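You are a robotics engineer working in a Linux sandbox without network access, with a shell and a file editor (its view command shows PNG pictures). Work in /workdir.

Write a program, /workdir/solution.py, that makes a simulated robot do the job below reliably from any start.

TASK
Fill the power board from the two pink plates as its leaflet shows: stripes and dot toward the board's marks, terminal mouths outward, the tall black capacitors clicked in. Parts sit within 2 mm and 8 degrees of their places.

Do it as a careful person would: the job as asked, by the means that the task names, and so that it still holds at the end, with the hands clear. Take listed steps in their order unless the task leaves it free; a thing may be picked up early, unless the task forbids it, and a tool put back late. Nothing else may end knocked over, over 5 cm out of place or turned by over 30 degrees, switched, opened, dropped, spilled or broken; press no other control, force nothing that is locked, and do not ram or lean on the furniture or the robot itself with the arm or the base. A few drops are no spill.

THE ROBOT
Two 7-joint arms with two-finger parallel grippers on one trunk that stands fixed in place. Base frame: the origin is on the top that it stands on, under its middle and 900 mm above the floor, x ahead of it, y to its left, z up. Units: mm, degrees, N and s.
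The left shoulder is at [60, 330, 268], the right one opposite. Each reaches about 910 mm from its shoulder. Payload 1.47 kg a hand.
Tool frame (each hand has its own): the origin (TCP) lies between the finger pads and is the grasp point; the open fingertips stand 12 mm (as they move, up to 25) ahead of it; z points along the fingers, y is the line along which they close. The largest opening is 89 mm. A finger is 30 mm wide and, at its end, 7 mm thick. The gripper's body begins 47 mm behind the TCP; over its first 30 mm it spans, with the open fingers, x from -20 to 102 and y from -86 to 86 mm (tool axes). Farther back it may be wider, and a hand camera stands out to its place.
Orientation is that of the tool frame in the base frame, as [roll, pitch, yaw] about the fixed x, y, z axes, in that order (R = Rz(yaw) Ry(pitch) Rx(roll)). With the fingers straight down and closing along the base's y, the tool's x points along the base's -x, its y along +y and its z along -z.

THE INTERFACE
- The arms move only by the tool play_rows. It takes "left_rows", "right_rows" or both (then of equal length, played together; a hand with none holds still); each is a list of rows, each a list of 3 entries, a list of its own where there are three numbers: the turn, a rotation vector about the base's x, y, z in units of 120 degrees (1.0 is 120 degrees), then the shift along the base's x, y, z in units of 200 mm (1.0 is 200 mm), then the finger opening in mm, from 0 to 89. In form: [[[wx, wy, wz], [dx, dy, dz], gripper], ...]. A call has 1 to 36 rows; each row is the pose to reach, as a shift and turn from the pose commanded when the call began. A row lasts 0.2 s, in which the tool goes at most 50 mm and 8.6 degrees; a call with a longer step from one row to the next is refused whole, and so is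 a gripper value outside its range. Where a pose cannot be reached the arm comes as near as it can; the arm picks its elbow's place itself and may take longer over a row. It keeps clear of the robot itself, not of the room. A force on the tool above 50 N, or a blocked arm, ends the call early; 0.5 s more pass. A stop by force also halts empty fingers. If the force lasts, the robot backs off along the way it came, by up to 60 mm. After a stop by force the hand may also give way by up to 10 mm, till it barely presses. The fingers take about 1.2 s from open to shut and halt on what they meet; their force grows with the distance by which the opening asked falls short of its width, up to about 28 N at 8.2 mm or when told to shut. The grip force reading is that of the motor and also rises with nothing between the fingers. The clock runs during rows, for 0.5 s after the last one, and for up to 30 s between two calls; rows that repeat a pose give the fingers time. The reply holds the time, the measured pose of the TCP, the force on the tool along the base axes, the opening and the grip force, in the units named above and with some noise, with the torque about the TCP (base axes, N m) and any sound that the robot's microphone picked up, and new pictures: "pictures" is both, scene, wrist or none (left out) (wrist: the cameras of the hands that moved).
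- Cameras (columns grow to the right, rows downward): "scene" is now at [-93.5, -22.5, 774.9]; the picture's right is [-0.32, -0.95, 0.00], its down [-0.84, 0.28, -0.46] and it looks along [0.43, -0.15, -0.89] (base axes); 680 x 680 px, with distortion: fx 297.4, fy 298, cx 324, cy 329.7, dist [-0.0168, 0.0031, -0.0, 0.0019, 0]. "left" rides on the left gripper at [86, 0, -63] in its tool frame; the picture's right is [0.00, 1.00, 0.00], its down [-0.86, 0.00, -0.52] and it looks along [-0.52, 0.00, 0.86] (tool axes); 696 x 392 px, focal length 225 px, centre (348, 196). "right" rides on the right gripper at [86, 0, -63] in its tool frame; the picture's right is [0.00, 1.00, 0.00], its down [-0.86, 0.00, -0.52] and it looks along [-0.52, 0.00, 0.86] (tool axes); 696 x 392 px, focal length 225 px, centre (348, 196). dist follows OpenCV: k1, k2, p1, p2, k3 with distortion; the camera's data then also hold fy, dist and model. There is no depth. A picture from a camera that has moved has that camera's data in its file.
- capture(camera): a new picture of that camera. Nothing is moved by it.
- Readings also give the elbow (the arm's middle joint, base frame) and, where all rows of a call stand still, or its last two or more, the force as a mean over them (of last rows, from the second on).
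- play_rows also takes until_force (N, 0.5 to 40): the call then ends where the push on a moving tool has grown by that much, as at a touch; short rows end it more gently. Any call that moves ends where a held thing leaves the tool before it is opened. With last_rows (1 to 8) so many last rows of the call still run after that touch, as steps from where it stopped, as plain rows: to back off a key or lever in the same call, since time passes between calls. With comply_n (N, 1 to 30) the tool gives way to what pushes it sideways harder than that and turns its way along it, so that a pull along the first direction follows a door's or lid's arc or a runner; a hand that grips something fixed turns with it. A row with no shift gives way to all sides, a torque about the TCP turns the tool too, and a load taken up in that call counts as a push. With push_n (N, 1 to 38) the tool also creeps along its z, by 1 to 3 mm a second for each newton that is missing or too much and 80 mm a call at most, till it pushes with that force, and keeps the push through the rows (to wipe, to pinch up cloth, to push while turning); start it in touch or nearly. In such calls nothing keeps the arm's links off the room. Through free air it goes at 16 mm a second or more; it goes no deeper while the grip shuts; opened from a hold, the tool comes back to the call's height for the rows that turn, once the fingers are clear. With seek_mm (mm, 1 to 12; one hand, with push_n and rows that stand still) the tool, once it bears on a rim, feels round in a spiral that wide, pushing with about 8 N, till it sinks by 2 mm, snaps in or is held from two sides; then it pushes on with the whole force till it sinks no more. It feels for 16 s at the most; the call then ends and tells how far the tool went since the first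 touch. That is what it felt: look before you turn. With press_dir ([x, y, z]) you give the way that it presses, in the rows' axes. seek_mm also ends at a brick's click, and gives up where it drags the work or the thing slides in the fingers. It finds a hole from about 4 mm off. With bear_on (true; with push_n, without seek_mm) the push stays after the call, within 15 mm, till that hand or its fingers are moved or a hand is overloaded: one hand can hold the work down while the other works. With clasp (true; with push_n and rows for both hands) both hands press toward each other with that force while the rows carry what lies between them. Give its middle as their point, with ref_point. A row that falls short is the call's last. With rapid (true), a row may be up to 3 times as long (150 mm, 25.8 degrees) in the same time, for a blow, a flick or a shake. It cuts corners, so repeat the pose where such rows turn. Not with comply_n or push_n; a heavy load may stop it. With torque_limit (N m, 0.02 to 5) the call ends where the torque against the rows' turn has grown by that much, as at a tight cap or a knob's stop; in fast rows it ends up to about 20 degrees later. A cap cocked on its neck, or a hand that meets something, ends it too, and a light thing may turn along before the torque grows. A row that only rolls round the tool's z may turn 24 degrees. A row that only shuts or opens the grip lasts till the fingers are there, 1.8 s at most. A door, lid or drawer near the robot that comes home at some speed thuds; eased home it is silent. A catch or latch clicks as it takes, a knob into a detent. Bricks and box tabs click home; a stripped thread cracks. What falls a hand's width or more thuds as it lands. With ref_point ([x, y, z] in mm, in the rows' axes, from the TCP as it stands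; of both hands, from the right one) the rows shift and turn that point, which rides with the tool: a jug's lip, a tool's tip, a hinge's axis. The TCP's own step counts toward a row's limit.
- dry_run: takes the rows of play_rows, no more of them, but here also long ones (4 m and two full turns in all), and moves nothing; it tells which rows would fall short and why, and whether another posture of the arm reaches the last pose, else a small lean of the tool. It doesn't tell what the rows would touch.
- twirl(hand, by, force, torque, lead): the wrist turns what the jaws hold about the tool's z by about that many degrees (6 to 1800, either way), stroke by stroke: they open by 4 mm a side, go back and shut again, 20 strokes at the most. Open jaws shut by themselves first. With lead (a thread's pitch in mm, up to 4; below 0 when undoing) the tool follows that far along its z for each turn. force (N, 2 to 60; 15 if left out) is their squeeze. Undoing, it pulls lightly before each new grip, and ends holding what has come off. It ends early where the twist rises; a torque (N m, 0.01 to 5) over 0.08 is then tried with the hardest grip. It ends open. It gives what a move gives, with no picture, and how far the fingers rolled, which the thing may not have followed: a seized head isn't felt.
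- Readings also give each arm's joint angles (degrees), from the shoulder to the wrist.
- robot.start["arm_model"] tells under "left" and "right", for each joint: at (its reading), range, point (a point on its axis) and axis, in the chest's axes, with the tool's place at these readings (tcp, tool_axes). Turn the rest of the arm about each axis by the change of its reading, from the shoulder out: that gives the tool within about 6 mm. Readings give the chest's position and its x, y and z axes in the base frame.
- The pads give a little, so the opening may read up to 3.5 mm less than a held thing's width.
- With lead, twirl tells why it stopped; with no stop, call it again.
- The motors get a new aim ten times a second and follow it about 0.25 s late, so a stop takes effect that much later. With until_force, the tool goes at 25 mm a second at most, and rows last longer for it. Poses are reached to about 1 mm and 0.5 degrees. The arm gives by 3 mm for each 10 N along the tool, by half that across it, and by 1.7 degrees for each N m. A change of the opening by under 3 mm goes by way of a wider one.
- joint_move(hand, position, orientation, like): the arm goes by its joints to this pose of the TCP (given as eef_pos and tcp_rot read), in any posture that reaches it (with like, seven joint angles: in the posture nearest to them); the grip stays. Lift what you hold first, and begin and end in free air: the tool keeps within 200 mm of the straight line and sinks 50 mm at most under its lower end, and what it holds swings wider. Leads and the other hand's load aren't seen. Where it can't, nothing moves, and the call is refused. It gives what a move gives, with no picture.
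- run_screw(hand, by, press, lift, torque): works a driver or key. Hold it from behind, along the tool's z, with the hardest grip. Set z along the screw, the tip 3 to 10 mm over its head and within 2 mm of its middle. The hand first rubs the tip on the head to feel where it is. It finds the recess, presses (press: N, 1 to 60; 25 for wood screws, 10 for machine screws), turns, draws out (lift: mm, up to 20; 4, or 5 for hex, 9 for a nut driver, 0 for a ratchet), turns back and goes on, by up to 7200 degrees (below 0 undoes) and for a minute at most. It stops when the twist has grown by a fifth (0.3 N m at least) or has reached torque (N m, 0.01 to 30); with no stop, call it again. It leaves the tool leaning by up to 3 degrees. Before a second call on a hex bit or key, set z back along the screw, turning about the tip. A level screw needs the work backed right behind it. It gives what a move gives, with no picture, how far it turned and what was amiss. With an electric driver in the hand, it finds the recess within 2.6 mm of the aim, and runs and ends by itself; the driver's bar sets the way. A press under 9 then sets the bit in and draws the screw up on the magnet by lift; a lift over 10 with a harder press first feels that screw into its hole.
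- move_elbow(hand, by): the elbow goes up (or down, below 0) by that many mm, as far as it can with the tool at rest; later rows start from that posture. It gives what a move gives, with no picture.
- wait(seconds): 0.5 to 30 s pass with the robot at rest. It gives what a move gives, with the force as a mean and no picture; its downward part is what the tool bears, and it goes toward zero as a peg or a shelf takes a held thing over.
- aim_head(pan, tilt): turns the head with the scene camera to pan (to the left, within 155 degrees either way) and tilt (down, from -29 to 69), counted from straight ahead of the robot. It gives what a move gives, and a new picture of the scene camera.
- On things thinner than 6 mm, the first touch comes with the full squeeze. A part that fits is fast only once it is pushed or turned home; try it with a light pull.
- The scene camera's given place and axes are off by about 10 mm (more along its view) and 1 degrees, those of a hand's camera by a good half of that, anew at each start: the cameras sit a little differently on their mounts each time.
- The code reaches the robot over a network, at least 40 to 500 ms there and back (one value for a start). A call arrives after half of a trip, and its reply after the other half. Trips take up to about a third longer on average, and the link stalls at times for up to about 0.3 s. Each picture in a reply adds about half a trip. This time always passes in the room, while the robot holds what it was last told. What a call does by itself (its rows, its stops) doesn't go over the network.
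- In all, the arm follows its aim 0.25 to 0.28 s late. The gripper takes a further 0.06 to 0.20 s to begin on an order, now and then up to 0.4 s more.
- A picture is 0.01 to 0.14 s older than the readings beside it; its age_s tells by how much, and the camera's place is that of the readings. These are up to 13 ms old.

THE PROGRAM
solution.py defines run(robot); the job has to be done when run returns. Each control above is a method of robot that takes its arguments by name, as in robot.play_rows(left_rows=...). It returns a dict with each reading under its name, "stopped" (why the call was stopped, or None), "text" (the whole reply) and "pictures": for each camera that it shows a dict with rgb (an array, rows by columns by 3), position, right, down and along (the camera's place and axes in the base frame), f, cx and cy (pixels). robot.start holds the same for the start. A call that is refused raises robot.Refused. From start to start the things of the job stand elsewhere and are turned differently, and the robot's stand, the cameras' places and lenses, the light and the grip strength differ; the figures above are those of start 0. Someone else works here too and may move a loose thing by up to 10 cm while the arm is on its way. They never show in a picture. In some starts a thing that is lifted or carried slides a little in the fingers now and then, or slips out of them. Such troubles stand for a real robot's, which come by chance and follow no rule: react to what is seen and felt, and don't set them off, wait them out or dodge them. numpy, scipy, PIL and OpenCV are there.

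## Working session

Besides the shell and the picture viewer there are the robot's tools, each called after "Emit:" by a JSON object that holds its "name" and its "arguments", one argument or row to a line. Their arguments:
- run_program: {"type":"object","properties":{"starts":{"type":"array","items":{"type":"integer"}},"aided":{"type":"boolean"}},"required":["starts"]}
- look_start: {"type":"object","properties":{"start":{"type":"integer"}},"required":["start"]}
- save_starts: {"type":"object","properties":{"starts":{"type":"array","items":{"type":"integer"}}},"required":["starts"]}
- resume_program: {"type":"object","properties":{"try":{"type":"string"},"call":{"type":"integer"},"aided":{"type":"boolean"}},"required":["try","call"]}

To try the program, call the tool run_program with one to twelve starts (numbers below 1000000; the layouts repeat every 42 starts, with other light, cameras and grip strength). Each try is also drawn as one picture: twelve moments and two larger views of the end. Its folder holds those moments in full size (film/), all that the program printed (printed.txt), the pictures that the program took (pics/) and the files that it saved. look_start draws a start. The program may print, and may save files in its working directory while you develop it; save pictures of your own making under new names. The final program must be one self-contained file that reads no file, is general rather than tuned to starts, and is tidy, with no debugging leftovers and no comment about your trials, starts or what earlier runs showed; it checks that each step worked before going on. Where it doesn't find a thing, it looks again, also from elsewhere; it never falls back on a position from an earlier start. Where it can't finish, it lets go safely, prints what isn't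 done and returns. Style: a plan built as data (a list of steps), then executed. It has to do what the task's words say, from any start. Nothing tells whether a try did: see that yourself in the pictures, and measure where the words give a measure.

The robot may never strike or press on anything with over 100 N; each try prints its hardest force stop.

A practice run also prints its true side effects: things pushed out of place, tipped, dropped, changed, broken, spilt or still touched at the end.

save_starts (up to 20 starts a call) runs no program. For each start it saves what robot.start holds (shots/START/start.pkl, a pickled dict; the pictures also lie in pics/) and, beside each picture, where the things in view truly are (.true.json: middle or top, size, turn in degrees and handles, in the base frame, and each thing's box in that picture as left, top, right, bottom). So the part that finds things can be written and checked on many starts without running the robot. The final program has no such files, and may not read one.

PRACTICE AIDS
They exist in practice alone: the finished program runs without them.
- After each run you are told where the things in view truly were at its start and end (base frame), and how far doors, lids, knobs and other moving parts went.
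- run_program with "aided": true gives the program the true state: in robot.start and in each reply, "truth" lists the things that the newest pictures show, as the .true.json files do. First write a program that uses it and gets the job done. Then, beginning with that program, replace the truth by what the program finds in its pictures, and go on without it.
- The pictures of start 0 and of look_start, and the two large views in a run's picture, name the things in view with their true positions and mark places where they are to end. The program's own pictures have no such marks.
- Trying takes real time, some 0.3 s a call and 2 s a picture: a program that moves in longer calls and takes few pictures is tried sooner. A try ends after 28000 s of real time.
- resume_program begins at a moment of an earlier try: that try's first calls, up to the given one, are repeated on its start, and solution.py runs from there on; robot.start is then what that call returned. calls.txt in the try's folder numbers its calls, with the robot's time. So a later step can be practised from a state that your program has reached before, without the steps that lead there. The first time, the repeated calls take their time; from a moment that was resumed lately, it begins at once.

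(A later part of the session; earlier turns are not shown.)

Emit:
{"name": "run_program", "arguments": {
  "starts": [294,297,301,304,308,311,315,317,320,324,327,334]
}}

```text
start 294: the program ran to its end; ended at 708 s after 449 calls; force stops 0; side effects: none; picture: runs/024_start294/film.png
truly, at the start (base frame, mm): solder pallet middle [307.0, -216.0, 12.0], turned -102.0 degrees; potted transformer middle [266.0, 110.0, 25.0], turned 20.0 degrees; finned regulator middle [289.0, 42.0, 27.0], turned -70.0 degrees; ring choke middle [215.0, 92.0, 24.0], turned -70.0 degrees; bridge rectifier middle [240.0, 24.0, 14.0], turned 20.0 degrees; film capacitor middle [172.0, 76.0, 18.0], turned -70.0 degrees; film capacitor middle [197.0, 8.0, 18.0], turned 20.0 degrees; mains terminal middle [142.0, 25.0, 18.0], turned -70.0 degrees; filter capacitor middle [318.0, -422.0, 21.0], turned -85.0 degrees; filter capacitor middle [322.0, -470.0, 21.0], turned 95.0 degrees; upright fuse holder middle [232.0, -525.0, 21.0], turned 5.0 degrees; output relay middle [271.0, -436.0, 19.0], turned 95.0 degrees; output relay middle [277.0, -505.0, 19.0], turned -85.0 degrees; output terminal middle [225.0, -429.0, 18.0], turned -85.0 degrees; output terminal middle [228.0, -477.0, 18.0], turned 95.0 degrees; snap-in capacitor middle [369.0, -426.0, 28.0], turned 95.0 degrees
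truly, at the end (base frame, mm): solder pallet middle [307.0, -216.0, 12.0], turned -102.0 degrees; potted transformer middle [374.0, -152.0, 32.0], turned -102.0 degrees; finned regulator middle [339.0, -306.0, 35.0], turned -102.0 degrees; ring choke middle [332.0, -136.0, 31.0], turned -102.0 degrees; bridge rectifier middle [324.0, -177.0, 21.0], turned -102.0 degrees; film capacitor middle [297.0, -127.0, 25.0], turned -102.0 degrees; film capacitor middle [288.0, -171.0, 25.0], turned 78.0 degrees; mains terminal middle [259.0, -134.0, 25.0], turned -102.0 degrees; filter capacitor middle [302.0, -278.0, 28.0], turned -103.0 degrees; filter capacitor middle [316.0, -214.0, 28.0], turned -101.0 degrees; filter capacitor middle [309.0, -245.0, 28.0], turned -101.0 degrees; upright fuse holder middle [295.0, -310.0, 29.0], turned 78.0 degrees; output relay middle [263.0, -285.0, 26.0], turned -102.0 degrees; output relay middle [275.0, -232.0, 26.0], turned -102.0 degrees; output terminal middle [240.0, -224.0, 25.0], turned -102.0 degrees; output terminal middle [229.0, -277.0, 25.0], turned -102.0 degrees
The board is filled.

start 297: the program ran to its end; ended at 872 s after 511 calls; force stops 0; side effects: none; picture: runs/024_start297/film.png
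truly, at the start (base frame, mm): solder pallet middle [301.0, -209.0, 12.0], turned -97.0 degrees; potted transformer middle [372.0, 89.0, 25.0], turned 9.0 degrees; finned regulator middle [381.0, 18.0, 27.0], turned -81.0 degrees; ring choke middle [319.0, 80.0, 24.0], turned -81.0 degrees; bridge rectifier middle [330.0, 9.0, 14.0], turned 9.0 degrees; film capacitor middle [273.0, 73.0, 18.0], turned -81.0 degrees; film capacitor middle [285.0, 2.0, 18.0], turned 9.0 degrees; mains terminal middle [234.0, 28.0, 18.0], turned -81.0 degrees; filter capacitor middle [262.0, -410.0, 21.0], turned -76.0 degrees; filter capacitor middle [274.0, -457.0, 21.0], turned 104.0 degrees; filter capacitor middle [285.0, -504.0, 21.0], turned -166.0 degrees; upright fuse holder middle [194.0, -526.0, 21.0], turned 14.0 degrees; output relay middle [218.0, -431.0, 19.0], turned 104.0 degrees; output relay middle [235.0, -499.0, 19.0], turned -76.0 degrees; output terminal middle [171.0, -433.0, 18.0], turned -76.0 degrees; output terminal middle [182.0, -479.0, 18.0], turned 104.0 degrees
truly, at the end (base frame, mm): solder pallet middle [301.0, -209.0, 12.0], turned -97.0 degrees; potted transformer middle [362.0, -140.0, 32.0], turned -97.0 degrees; finned regulator middle [341.0, -297.0, 35.0], turned -97.0 degrees; ring choke middle [319.0, -127.0, 31.0], turned -97.0 degrees; bridge rectifier middle [314.0, -169.0, 21.0], turned -97.0 degrees; film capacitor middle [283.0, -123.0, 25.0], turned -96.0 degrees; film capacitor middle [278.0, -166.0, 25.0], turned 83.0 degrees; mains terminal middle [246.0, -132.0, 25.0], turned -97.0 degrees; filter capacitor middle [301.0, -271.0, 28.0], turned -97.0 degrees; filter capacitor middle [309.0, -206.0, 28.0], turned -98.0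 degrees; filter capacitor middle [305.0, -238.0, 28.0], turned -96.0 degrees; upright fuse holder middle [298.0, -303.0, 29.0], turned 82.0 degrees; output relay middle [264.0, -282.0, 26.0], turned -97.0 degrees; output relay middle [270.0, -227.0, 26.0], turned -97.0 degrees; output terminal middle [235.0, -223.0, 25.0], turned -97.0 degrees; output terminal middle [228.0, -276.0, 25.0], turned -97.0 degrees
Trouble in 'set the ring choke at (-84, 8)': the ring choke has turned in the fingers
The board is filled.

start 301: the program ran to its end; ended at 810 s after 474 calls; force stops 0; side effects: none; picture: runs/024_start301/film.png
truly, at the start (base frame, mm): solder pallet middle [281.0, -222.0, 12.0], turned -100.0 degrees; potted transformer middle [410.0, 101.0, 25.0], turned 3.0 degrees; finned regulator middle [411.0, 29.0, 27.0], turned -87.0 degrees; ring choke middle [356.0, 98.0, 24.0], turned -87.0 degrees; bridge rectifier middle [359.0, 26.0, 14.0], turned 3.0 degrees; film capacitor middle [310.0, 96.0, 18.0], turned -87.0 degrees; film capacitor middle [313.0, 24.0, 18.0], turned 3.0 degrees; mains terminal middle [266.0, 56.0, 18.0], turned -87.0 degrees; filter capacitor middle [275.0, -429.0, 21.0], turned -82.0 degrees; filter capacitor middle [282.0, -477.0, 21.0], turned 98.0 degrees; filter capacitor middle [288.0, -524.0, 21.0], turned -172.0 degrees; upright fuse holder middle [195.0, -537.0, 21.0], turned 8.0 degrees; output relay middle [229.0, -445.0, 19.0], turned 98.0 degrees; output relay middle [238.0, -515.0, 19.0], turned -82.0 degrees; output terminal middle [182.0, -442.0, 18.0], turned -82.0 degrees; output terminal middle [188.0, -489.0, 18.0], turned 98.0 degrees
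truly, at the end (base frame, mm): solder pallet middle [280.0, -221.0, 12.0], turned -100.0 degrees; potted transformer middle [345.0, -155.0, 32.0], turned -100.0 degrees; finned regulator middle [315.0, -310.0, 35.0], turned -100.0 degrees; ring choke middle [303.0, -139.0, 31.0], turned -100.0 degrees; bridge rectifier middle [295.0, -181.0, 21.0], turned -100.0 degrees; film capacitor middle [259.0, -176.0, 25.0], turned -100.0 degrees; film capacitor middle [267.0, -134.0, 25.0], turned 80.0 degrees; mains terminal middle [230.0, -141.0, 25.0], turned -100.0 degrees; filter capacitor middle [277.0, -284.0, 28.0], turned -101.0 degrees; filter capacitor middle [283.0, -250.0, 28.0], turned -101.0 degrees; filter capacitor middle [289.0, -219.0, 28.0], turned -101.0 degrees; upright fuse holder middle [272.0, -315.0, 29.0], turned 81.0 degrees; output relay middle [240.0, -291.0, 26.0], turned -100.0 degrees; output relay middle [249.0, -238.0, 26.0], turned -100.0 degrees; output terminal middle [214.0, -232.0, 25.0], turned -100.0 degrees; output terminal middle [204.0, -285.0, 25.0], turned -100.0 degrees
The board is filled.

start 304: the program ran to its end; ended at 1047 s after 624 calls; force stops 0; side effects: none; picture: runs/024_start304/film.png
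truly, at the start (base frame, mm): solder pallet middle [299.0, -212.0, 12.0], turned -92.0 degrees; potted transformer middle [403.0, 107.0, 25.0], turned 5.0 degrees; finned regulator middle [406.0, 35.0, 27.0], turned -85.0 degrees; ring choke middle [349.0, 103.0, 24.0], turned -85.0 degrees; bridge rectifier middle [355.0, 31.0, 14.0], turned 5.0 degrees; film capacitor middle [303.0, 99.0, 18.0], turned -85.0 degrees; film capacitor middle [309.0, 27.0, 18.0], turned 5.0 degrees; mains terminal middle [260.0, 57.0, 18.0], turned -85.0 degrees; filter capacitor middle [285.0, -409.0, 21.0], turned -78.0 degrees; filter capacitor middle [295.0, -456.0, 21.0], turned 102.0 degrees; upright fuse holder middle [213.0, -522.0, 21.0], turned 12.0 degrees; output relay middle [240.0, -428.0, 19.0], turned 102.0 degrees; output relay middle [254.0, -497.0, 19.0], turned -78.0 degrees; output terminal middle [193.0, -428.0, 18.0], turned -78.0 degrees; output terminal middle [203.0, -475.0, 18.0], turned 102.0 degrees; snap-in capacitor middle [336.0, -407.0, 28.0], turned 102.0 degrees
truly, at the end (base frame, mm): solder pallet middle [299.0, -212.0, 12.0], turned -92.0 degrees; potted transformer middle [354.0, -138.0, 32.0], turned -92.0 degrees; finned regulator middle [346.0, -296.0, 35.0], turned -92.0 degrees; ring choke middle [310.0, -129.0, 31.0], turned -92.0 degrees; bridge rectifier middle [308.0, -170.0, 21.0], turned -92.0 degrees; film capacitor middle [272.0, -171.0, 25.0], turned -92.0 degrees; film capacitor middle [274.0, -127.0, 25.0], turned -91.0 degrees; mains terminal middle [237.0, -140.0, 25.0], turned -92.0 degrees; filter capacitor middle [304.0, -274.0, 28.0], turned -93.0 degrees; filter capacitor middle [307.0, -209.0, 28.0], turned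 -91.0 degrees; filter capacitor middle [306.0, -241.0, 28.0], turned -91.0 degrees; upright fuse holder middle [304.0, -307.0, 29.0], turned 88.0 degrees; output relay middle [268.0, -287.0, 26.0], turned -92.0 degrees; output relay middle [270.0, -233.0, 26.0], turned -92.0 degrees; output terminal middle [234.0, -232.0, 25.0], turned -92.0 degrees; output terminal middle [233.0, -286.0, 25.0], turned -92.0 degrees
Trouble in 'set the filter capacitor at (62, 8)': the right arm was stopped on its way (stopped (right hand): the held thing left the tool; the commanded pose is now the measured one)
Trouble in 'set the filter capacitor at (62, 8)': the fingers did not get hold of the filter capacitor
The board is filled.

start 308: the program ran to its end; ended at 643 s after 444 calls; force stops 0; side effects: none; picture: runs/024_start308/film.png
truly, at the start (base frame, mm): solder pallet middle [330.0, -189.0, 12.0], turned -87.0 degrees; potted transformer middle [429.0, 114.0, 25.0], turned -25.0 degrees; finned regulator middle [397.0, 50.0, 27.0], turned -115.0 degrees; ring choke middle [381.0, 137.0, 24.0], turned -115.0 degrees; bridge rectifier middle [350.0, 72.0, 14.0], turned -25.0 degrees; film capacitor middle [339.0, 157.0, 18.0], turned -115.0 degrees; film capacitor middle [308.0, 92.0, 18.0], turned -25.0 degrees; mains terminal middle [281.0, 142.0, 18.0], turned -115.0 degrees; filter capacitor middle [307.0, -377.0, 21.0], turned -92.0 degrees; filter capacitor middle [306.0, -425.0, 21.0], turned 88.0 degrees; filter capacitor middle [304.0, -473.0, 21.0], turned 178.0 degrees; upright fuse holder middle [210.0, -471.0, 21.0], turned -2.0 degrees; output relay middle [259.0, -386.0, 19.0], turned 88.0 degrees; output relay middle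 [257.0, -456.0, 19.0], turned -92.0 degrees; output terminal middle [213.0, -375.0, 18.0], turned -92.0 degrees; output terminal middle [212.0, -423.0, 18.0], turned 88.0 degrees
truly, at the end (base frame, mm): solder pallet middle [330.0, -189.0, 12.0], turned -87.0 degrees; potted transformer middle [379.0, -111.0, 32.0], turned -87.0 degrees; finned regulator middle [384.0, -269.0, 35.0], turned -87.0 degrees; ring choke middle [334.0, -105.0, 31.0], turned -87.0 degrees; bridge rectifier middle [336.0, -147.0, 21.0], turned -88.0 degrees; film capacitor middle [300.0, -150.0, 25.0], turned -88.0 degrees; film capacitor middle [298.0, -106.0, 25.0], turned -87.0 degrees; mains terminal middle [263.0, -123.0, 25.0], turned -87.0 degrees; filter capacitor middle [341.0, -251.0, 28.0], turned -89.0 degrees; filter capacitor middle [338.0, -185.0, 28.0], turned -89.0 degrees; filter capacitor middle [339.0, -218.0, 28.0], turned -88.0 degrees; upright fuse holder middle [343.0, -282.0, 29.0], turned 93.0 degrees; output relay middle [305.0, -267.0, 26.0], turned -87.0 degrees; output relay middle [303.0, -213.0, 26.0], turned -88.0 degrees; output terminal middle [267.0, -215.0, 25.0], turned -87.0 degrees; output terminal middle [270.0, -269.0, 25.0], turned -87.0 degrees
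The board is filled.

start 311: the program ran to its end; ended at 965 s after 561 calls; force stops 0; side effects: none; picture: runs/024_start311/film.png
truly, at the start (base frame, mm): solder pallet middle [329.0, -234.0, 12.0], turned -94.0 degrees; potted transformer middle [429.0, 78.0, 25.0], turned -7.0 degrees; finned regulator middle [418.0, 7.0, 27.0], turned -97.0 degrees; ring choke middle [376.0, 85.0, 24.0], turned -97.0 degrees; bridge rectifier middle [367.0, 13.0, 14.0], turned -7.0 degrees; film capacitor middle [330.0, 90.0, 18.0], turned -97.0 degrees; film capacitor middle [321.0, 19.0, 18.0], turned -7.0 degrees; mains terminal middle [280.0, 58.0, 18.0], turned -97.0 degrees; filter capacitor middle [350.0, -412.0, 21.0], turned -92.0 degrees; filter capacitor middle [348.0, -460.0, 21.0], turned 88.0 degrees; filter capacitor middle [346.0, -508.0, 21.0], turned 178.0 degrees; upright fuse holder middle [252.0, -505.0, 21.0], turned -2.0 degrees; output relay middle [301.0, -421.0, 19.0], turned 88.0 degrees; output relay middle [299.0, -490.0, 19.0], turned -92.0 degrees; output terminal middle [256.0, -409.0, 18.0], turned -92.0 degrees; output terminal middle [254.0, -457.0, 18.0], turned 88.0 degrees
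truly, at the end (base frame, mm): solder pallet middle [276.0, -163.0, 12.0], turned -95.0 degrees; potted transformer middle [334.0, -92.0, 32.0], turned -95.0 degrees; finned regulator middle [319.0, -249.0, 35.0], turned -95.0 degrees; ring choke middle [291.0, -79.0, 31.0], turned -95.0 degrees; bridge rectifier middle [288.0, -122.0, 21.0], turned -95.0 degrees; film capacitor middle [252.0, -120.0, 25.0], turned -95.0 degrees; film capacitor middle [256.0, -77.0, 25.0], turned -95.0 degrees; mains terminal middle [218.0, -87.0, 25.0], turned -95.0 degrees; filter capacitor middle [279.0, -225.0, 28.0], turned -95.0 degrees; filter capacitor middle [281.0, -193.0, 28.0], turned -96.0 degrees; filter capacitor middle [284.0, -160.0, 28.0], turned -96.0 degrees; upright fuse holder middle [276.0, -257.0, 29.0], turned 85.0 degrees; output relay middle [241.0, -236.0, 26.0], turned -95.0 degrees; output relay middle [246.0, -182.0, 26.0], turned -95.0 degrees; output terminal middle [210.0, -179.0, 25.0], turned -95.0 degrees; output terminal middle [206.0, -233.0, 25.0], turned -95.0 degrees
Trouble in 'set the transformer at (-76, 52)': the transformer has turned in the fingers
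The board is filled.

start 315: the program ran to its end; ended at 685 s after 457 calls; force stops 0; side effects: none; picture: runs/024_start315/film.png
truly, at the start (base frame, mm): solder pallet middle [278.0, -231.0, 12.0], turned -90.0 degrees; potted transformer middle [361.0, 43.0, 25.0], turned -19.0 degrees; finned regulator middle [336.0, -24.0, 27.0], turned -109.0 degrees; ring choke middle [310.0, 61.0, 24.0], turned -109.0 degrees; bridge rectifier middle [287.0, -8.0, 14.0], turned -19.0 degrees; film capacitor middle [267.0, 75.0, 18.0], turned -109.0 degrees; film capacitor middle [243.0, 7.0, 18.0], turned -19.0 degrees; mains terminal middle [211.0, 54.0, 18.0], turned -109.0 degrees; filter capacitor middle [275.0, -415.0, 21.0], turned -93.0 degrees; filter capacitor middle [272.0, -463.0, 21.0], turned 87.0 degrees; filter capacitor middle [270.0, -511.0, 21.0], turned 177.0 degrees; upright fuse holder middle [176.0, -506.0, 21.0], turned -3.0 degrees; output relay middle [226.0, -423.0, 19.0], turned 87.0 degrees; output relay middle [223.0, -493.0, 19.0], turned -93.0 degrees; output terminal middle [181.0, -411.0, 18.0], turned -93.0 degrees; output terminal middle [179.0, -458.0, 18.0], turned 87.0 degrees
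truly, at the end (base frame, mm): solder pallet middle [278.0, -231.0, 12.0], turned -90.0 degrees; potted transformer middle [330.0, -155.0, 32.0], turned -90.0 degrees; finned regulator middle [328.0, -313.0, 35.0], turned -89.0 degrees; ring choke middle [286.0, -149.0, 37.0], turned -90.0 degrees; bridge rectifier middle [286.0, -189.0, 21.0], turned -90.0 degrees; film capacitor middle [249.0, -192.0, 25.0], turned -90.0 degrees; film capacitor middle [249.0, -148.0, 25.0], turned 90.0 degrees; mains terminal middle [214.0, -162.0, 25.0], turned -90.0 degrees; filter capacitor middle [286.0, -293.0, 28.0], turned -89.0 degrees; filter capacitor middle [286.0, -227.0, 28.0], turned -90.0 degrees; filter capacitor middle [286.0, -261.0, 28.0], turned -90.0 degrees; upright fuse holder middle [286.0, -325.0, 29.0], turned 89.0 degrees; output relay middle [251.0, -308.0, 26.0], turned -90.0 degrees; output relay middle [250.0, -254.0, 26.0], turned -89.0 degrees; output terminal middle [214.0, -254.0, 25.0], turned -89.0 degrees; output terminal middle [215.0, -308.0, 25.0], turned -90.0 degrees
The board is filled.

start 317: the program ran to its end; ended at 1166 s after 563 calls; force stops 0; side effects: none; picture: runs/024_start317/film.png
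truly, at the start (base frame, mm): solder pallet middle [293.0, -217.0, 12.0], turned -107.0 degrees; potted transformer middle [402.0, 77.0, 25.0], turned -16.0 degrees; finned regulator middle [380.0, 9.0, 27.0], turned -106.0 degrees; ring choke middle [350.0, 92.0, 24.0], turned -106.0 degrees; bridge rectifier middle [330.0, 23.0, 14.0], turned -16.0 degrees; film capacitor middle [306.0, 105.0, 18.0], turned -106.0 degrees; film capacitor middle [286.0, 36.0, 18.0], turned -16.0 degrees; mains terminal middle [251.0, 81.0, 18.0], turned -106.0 degrees; filter capacitor middle [328.0, -419.0, 21.0], turned -84.0 degrees; upright fuse holder middle [244.0, -524.0, 21.0], turned 6.0 degrees; output relay middle [281.0, -434.0, 19.0], turned 96.0 degrees; output terminal middle [235.0, -429.0, 18.0], turned -84.0 degrees; output terminal middle [240.0, -477.0, 18.0], turned 96.0 degrees; snap-in capacitor middle [379.0, -422.0, 28.0], turned 96.0 degrees; snap-in capacitor middle [385.0, -482.0, 28.0], turned 6.0 degrees; plug charger middle [600.0, 130.0, 167.0], turned 110.0 degrees
truly, at the end (base frame, mm): solder pallet middle [291.0, -215.0, 12.0], turned -106.0 degrees; potted transformer middle [362.0, -155.0, 32.0], turned -106.0 degrees; finned regulator middle [317.0, -308.0, 35.0], turned -106.0 degrees; ring choke middle [322.0, -136.0, 31.0], turned -106.0 degrees; bridge rectifier middle [310.0, -177.0, 21.0], turned -105.0 degrees; film capacitor middle [275.0, -169.0, 25.0], turned -106.0 degrees; film capacitor middle [287.0, -126.0, 25.0], turned 75.0 degrees; mains terminal middle [249.0, -130.0, 25.0], turned -106.0 degrees; filter capacitor middle [282.0, -276.0, 28.0], turned -107.0 degrees; filter capacitor middle [300.0, -213.0, 28.0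], turned -106.0 degrees; filter capacitor middle [291.0, -245.0, 28.0], turned -105.0 degrees; upright fuse holder middle [273.0, -307.0, 29.0], turned 75.0 degrees; output relay middle [244.0, -281.0, 26.0], turned -106.0 degrees; output relay middle [258.0, -229.0, 26.0], turned -106.0 degrees; output terminal middle [224.0, -219.0, 25.0], turned -106.0 degrees; output terminal middle [209.0, -271.0, 25.0], turned -106.0 degrees
Trouble in 'set the snap-in capacitor at (30, 52)': the snap-in capacitor does not go into its holes
The board is filled.

start 320: the program ran to its end; ended at 842 s after 454 calls; force stops 0; side effects: none; picture: runs/024_start320/film.png
truly, at the start (base frame, mm): solder pallet middle [315.0, -228.0, 12.0], turned -90.0 degrees; potted transformer middle [303.0, 43.0, 25.0], turned -1.0 degrees; finned regulator middle [299.0, -29.0, 27.0], turned -91.0 degrees; ring choke middle [249.0, 44.0, 24.0], turned -91.0 degrees; bridge rectifier middle [248.0, -28.0, 14.0], turned -1.0 degrees; film capacitor middle [203.0, 45.0, 18.0], turned -91.0 degrees; film capacitor middle [202.0, -27.0, 18.0], turned -1.0 degrees; mains terminal middle [156.0, 7.0, 18.0], turned -91.0 degrees; filter capacitor middle [300.0, -416.0, 21.0], turned -81.0 degrees; filter capacitor middle [308.0, -463.0, 21.0], turned 99.0 degrees; filter capacitor middle [315.0, -511.0, 21.0], turned -171.0 degrees; upright fuse holder middle [222.0, -525.0, 21.0], turned 9.0 degrees; output relay middle [254.0, -433.0, 19.0], turned 99.0 degrees; output relay middle [265.0, -502.0, 19.0], turned -81.0 degrees; output terminal middle [207.0, -430.0, 18.0], turned -81.0 degrees; output terminal middle [215.0, -478.0, 18.0], turned 99.0 degrees
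truly, at the end (base frame, mm): solder pallet middle [315.0, -228.0, 12.0], turned -90.0 degrees; potted transformer middle [367.0, -152.0, 32.0], turned -90.0 degrees; finned regulator middle [364.0, -310.0, 35.0], turned -90.0 degrees; ring choke middle [323.0, -144.0, 31.0], turned -90.0 degrees; bridge rectifier middle [323.0, -186.0, 21.0], turned -90.0 degrees; film capacitor middle [286.0, -143.0, 25.0], turned -90.0 degrees; film capacitor middle [287.0, -187.0, 25.0], turned 90.0 degrees; mains terminal middle [251.0, -157.0, 25.0], turned -90.0 degrees; filter capacitor middle [322.0, -290.0, 28.0], turned -88.0 degrees; filter capacitor middle [323.0, -223.0, 28.0], turned -90.0 degrees; filter capacitor middle [323.0, -257.0, 28.0], turned -91.0 degrees; upright fuse holder middle [323.0, -322.0, 29.0], turned 90.0 degrees; output relay middle [287.0, -304.0, 26.0], turned -90.0 degrees; output relay middle [287.0, -249.0, 26.0], turned -90.0 degrees; output terminal middle [251.0, -249.0, 25.0], turned -90.0 degrees; output terminal middle [251.0, -304.0, 25.0], turned -91.0 degrees
The board is filled.

start 324: the program ran to its end; ended at 825 s after 463 calls; force stops 0; side effects: none; picture: runs/024_start324/film.png
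truly, at the start (base frame, mm): solder pallet middle [327.0, -215.0, 12.0], turned -80.0 degrees; potted transformer middle [405.0, 100.0, 25.0], turned -3.0 degrees; finned regulator middle [400.0, 28.0, 27.0], turned -93.0 degrees; ring choke middle [351.0, 103.0, 24.0], turned -93.0 degrees; bridge rectifier middle [348.0, 31.0, 14.0], turned -3.0 degrees; film capacitor middle [305.0, 105.0, 18.0], turned -93.0 degrees; film capacitor middle [302.0, 33.0, 18.0], turned -3.0 degrees; mains terminal middle [258.0, 69.0, 18.0], turned -93.0 degrees; filter capacitor middle [341.0, -418.0, 21.0], turned -96.0 degrees; filter capacitor middle [336.0, -465.0, 21.0], turned 84.0 degrees; filter capacitor middle [330.0, -513.0, 21.0], turned 174.0 degrees; upright fuse holder middle [237.0, -503.0, 21.0], turned -6.0 degrees; output relay middle [292.0, -422.0, 19.0], turned 84.0 degrees; output relay middle [284.0, -492.0, 19.0], turned -96.0 degrees; output terminal middle [247.0, -407.0, 18.0], turned -96.0 degrees; output terminal middle [242.0, -455.0, 18.0], turned 84.0 degrees
truly, at the end (base frame, mm): solder pallet middle [327.0, -215.0, 12.0], turned -80.0 degrees; potted transformer middle [365.0, -131.0, 32.0], turned -81.0 degrees; finned regulator middle [390.0, -288.0, 35.0], turned -80.0 degrees; ring choke middle [321.0, -131.0, 31.0], turned -80.0 degrees; bridge rectifier middle [328.0, -173.0, 21.0], turned -80.0 degrees; film capacitor middle [292.0, -180.0, 25.0], turned -80.0 degrees; film capacitor middle [286.0, -137.0, 25.0], turned -80.0 degrees; mains terminal middle [252.0, -157.0, 25.0], turned -80.0 degrees; filter capacitor middle [346.0, -275.0, 28.0], turned -81.0 degrees; filter capacitor middle [334.0, -210.0, 28.0], turned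 -82.0 degrees; filter capacitor middle [339.0, -242.0, 28.0], turned -81.0 degrees; upright fuse holder middle [351.0, -307.0, 29.0], turned 100.0 degrees; output relay middle [312.0, -294.0, 26.0], turned -81.0 degrees; output relay middle [304.0, -241.0, 26.0], turned -80.0 degrees; output terminal middle [267.0, -248.0, 25.0], turned -80.0 degrees; output terminal middle [277.0, -301.0, 25.0], turned -80.0 degrees
The board is filled.

start 327: the program ran to its end; ended at 691 s after 448 calls; force stops 0; side effects: none; picture: runs/024_start327/film.png
truly, at the start (base frame, mm): solder pallet middle [338.0, -190.0, 12.0], turned -93.0 degrees; potted transformer middle [283.0, 149.0, 25.0], turned 33.0 degrees; finned regulator middle [320.0, 88.0, 27.0], turned -57.0 degrees; ring choke middle [238.0, 120.0, 24.0], turned -57.0 degrees; bridge rectifier middle [277.0, 60.0, 14.0], turned 33.0 degrees; film capacitor middle [199.0, 95.0, 18.0], turned -57.0 degrees; film capacitor middle [238.0, 35.0, 18.0], turned 33.0 degrees; mains terminal middle [181.0, 38.0, 18.0], turned -57.0 degrees; filter capacitor middle [275.0, -384.0, 21.0], turned -94.0 degrees; filter capacitor middle [272.0, -432.0, 21.0], turned 86.0 degrees; filter capacitor middle [269.0, -480.0, 21.0], turned 176.0 degrees; upright fuse holder middle [175.0, -474.0, 21.0], turned -4.0 degrees; output relay middle [227.0, -391.0, 19.0], turned 86.0 degrees; output relay middle [222.0, -461.0, 19.0], turned -94.0 degrees; output terminal middle [181.0, -378.0, 18.0], turned -94.0 degrees; output terminal middle [178.0, -426.0, 18.0], turned 86.0 degrees
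truly, at the end (base frame, mm): solder pallet middle [337.0, -189.0, 12.0], turned -93.0 degrees; potted transformer middle [392.0, -116.0, 32.0], turned -93.0 degrees; finned regulator middle [382.0, -273.0, 35.0], turned -93.0 degrees; ring choke middle [349.0, -106.0, 31.0], turned -92.0 degrees; bridge rectifier middle [346.0, -147.0, 21.0], turned -93.0 degrees; film capacitor middle [313.0, -104.0, 25.0], turned -93.0 degrees; film capacitor middle [311.0, -148.0, 25.0], turned 87.0 degrees; mains terminal middle [276.0, -116.0, 25.0], turned -92.0 degrees; filter capacitor middle [342.0, -251.0, 28.0], turned -93.0 degrees; filter capacitor middle [345.0, -186.0, 28.0], turned -93.0 degrees; filter capacitor middle [344.0, -218.0, 28.0], turned -93.0 degrees; upright fuse holder middle [340.0, -283.0, 29.0], turned 88.0 degrees; output relay middle [305.0, -264.0, 26.0], turned -93.0 degrees; output relay middle [308.0, -210.0, 26.0], turned -93.0 degrees; output terminal middle [272.0, -208.0, 25.0], turned -93.0 degrees; output terminal middle [270.0, -262.0, 25.0], turned -93.0 degrees
The board is filled.

start 334: the program ran to its end; ended at 657 s after 448 calls; force stops 0; side effects: none; picture: runs/024_start334/film.png
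truly, at the start (base frame, mm): solder pallet middle [281.0, -212.0, 12.0], turned -103.0 degrees; potted transformer middle [300.0, 104.0, 25.0], turned 11.0 degrees; finned regulator middle [311.0, 33.0, 27.0], turned -79.0 degrees; ring choke middle [247.0, 94.0, 24.0], turned -79.0 degrees; bridge rectifier middle [260.0, 23.0, 14.0], turned 11.0 degrees; film capacitor middle [201.0, 86.0, 18.0], turned -79.0 degrees; film capacitor middle [215.0, 15.0, 18.0], turned 11.0 degrees; mains terminal middle [163.0, 40.0, 18.0], turned -79.0 degrees; filter capacitor middle [323.0, -411.0, 21.0], turned -94.0 degrees; filter capacitor middle [319.0, -458.0, 21.0], turned 86.0 degrees; filter capacitor middle [316.0, -506.0, 21.0], turned 176.0 degrees; upright fuse holder middle [222.0, -499.0, 21.0], turned -4.0 degrees; output relay middle [274.0, -417.0, 19.0], turned 86.0 degrees; output relay middle [269.0, -487.0, 19.0], turned -94.0 degrees; output terminal middle [229.0, -404.0, 18.0], turned -94.0 degrees; output terminal middle [225.0, -451.0, 18.0], turned 86.0 degrees
truly, at the end (base frame, mm): solder pallet middle [281.0, -212.0, 12.0], turned -103.0 degrees; potted transformer middle [349.0, -150.0, 32.0], turned -103.0 degrees; finned regulator middle [312.0, -303.0, 35.0], turned -103.0 degrees; ring choke middle [308.0, -133.0, 31.0], turned -102.0 degrees; bridge rectifier middle [299.0, -174.0, 21.0], turned -103.0 degrees; film capacitor middle [263.0, -167.0, 25.0], turned -103.0 degrees; film capacitor middle [272.0, -124.0, 25.0], turned 77.0 degrees; mains terminal middle [234.0, -130.0, 25.0], turned -102.0 degrees; filter capacitor middle [276.0, -275.0, 28.0], turned -104.0 degrees; filter capacitor middle [290.0, -210.0, 28.0], turned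 -104.0 degrees; filter capacitor middle [283.0, -243.0, 28.0], turned -104.0 degrees; upright fuse holder middle [269.0, -306.0, 29.0], turned 77.0 degrees; output relay middle [237.0, -280.0, 26.0], turned -103.0 degrees; output relay middle [249.0, -228.0, 26.0], turned -103.0 degrees; output terminal middle [214.0, -220.0, 25.0], turned -103.0 degrees; output terminal middle [202.0, -272.0, 25.0], turned -103.0 degrees
The board is filled.
```

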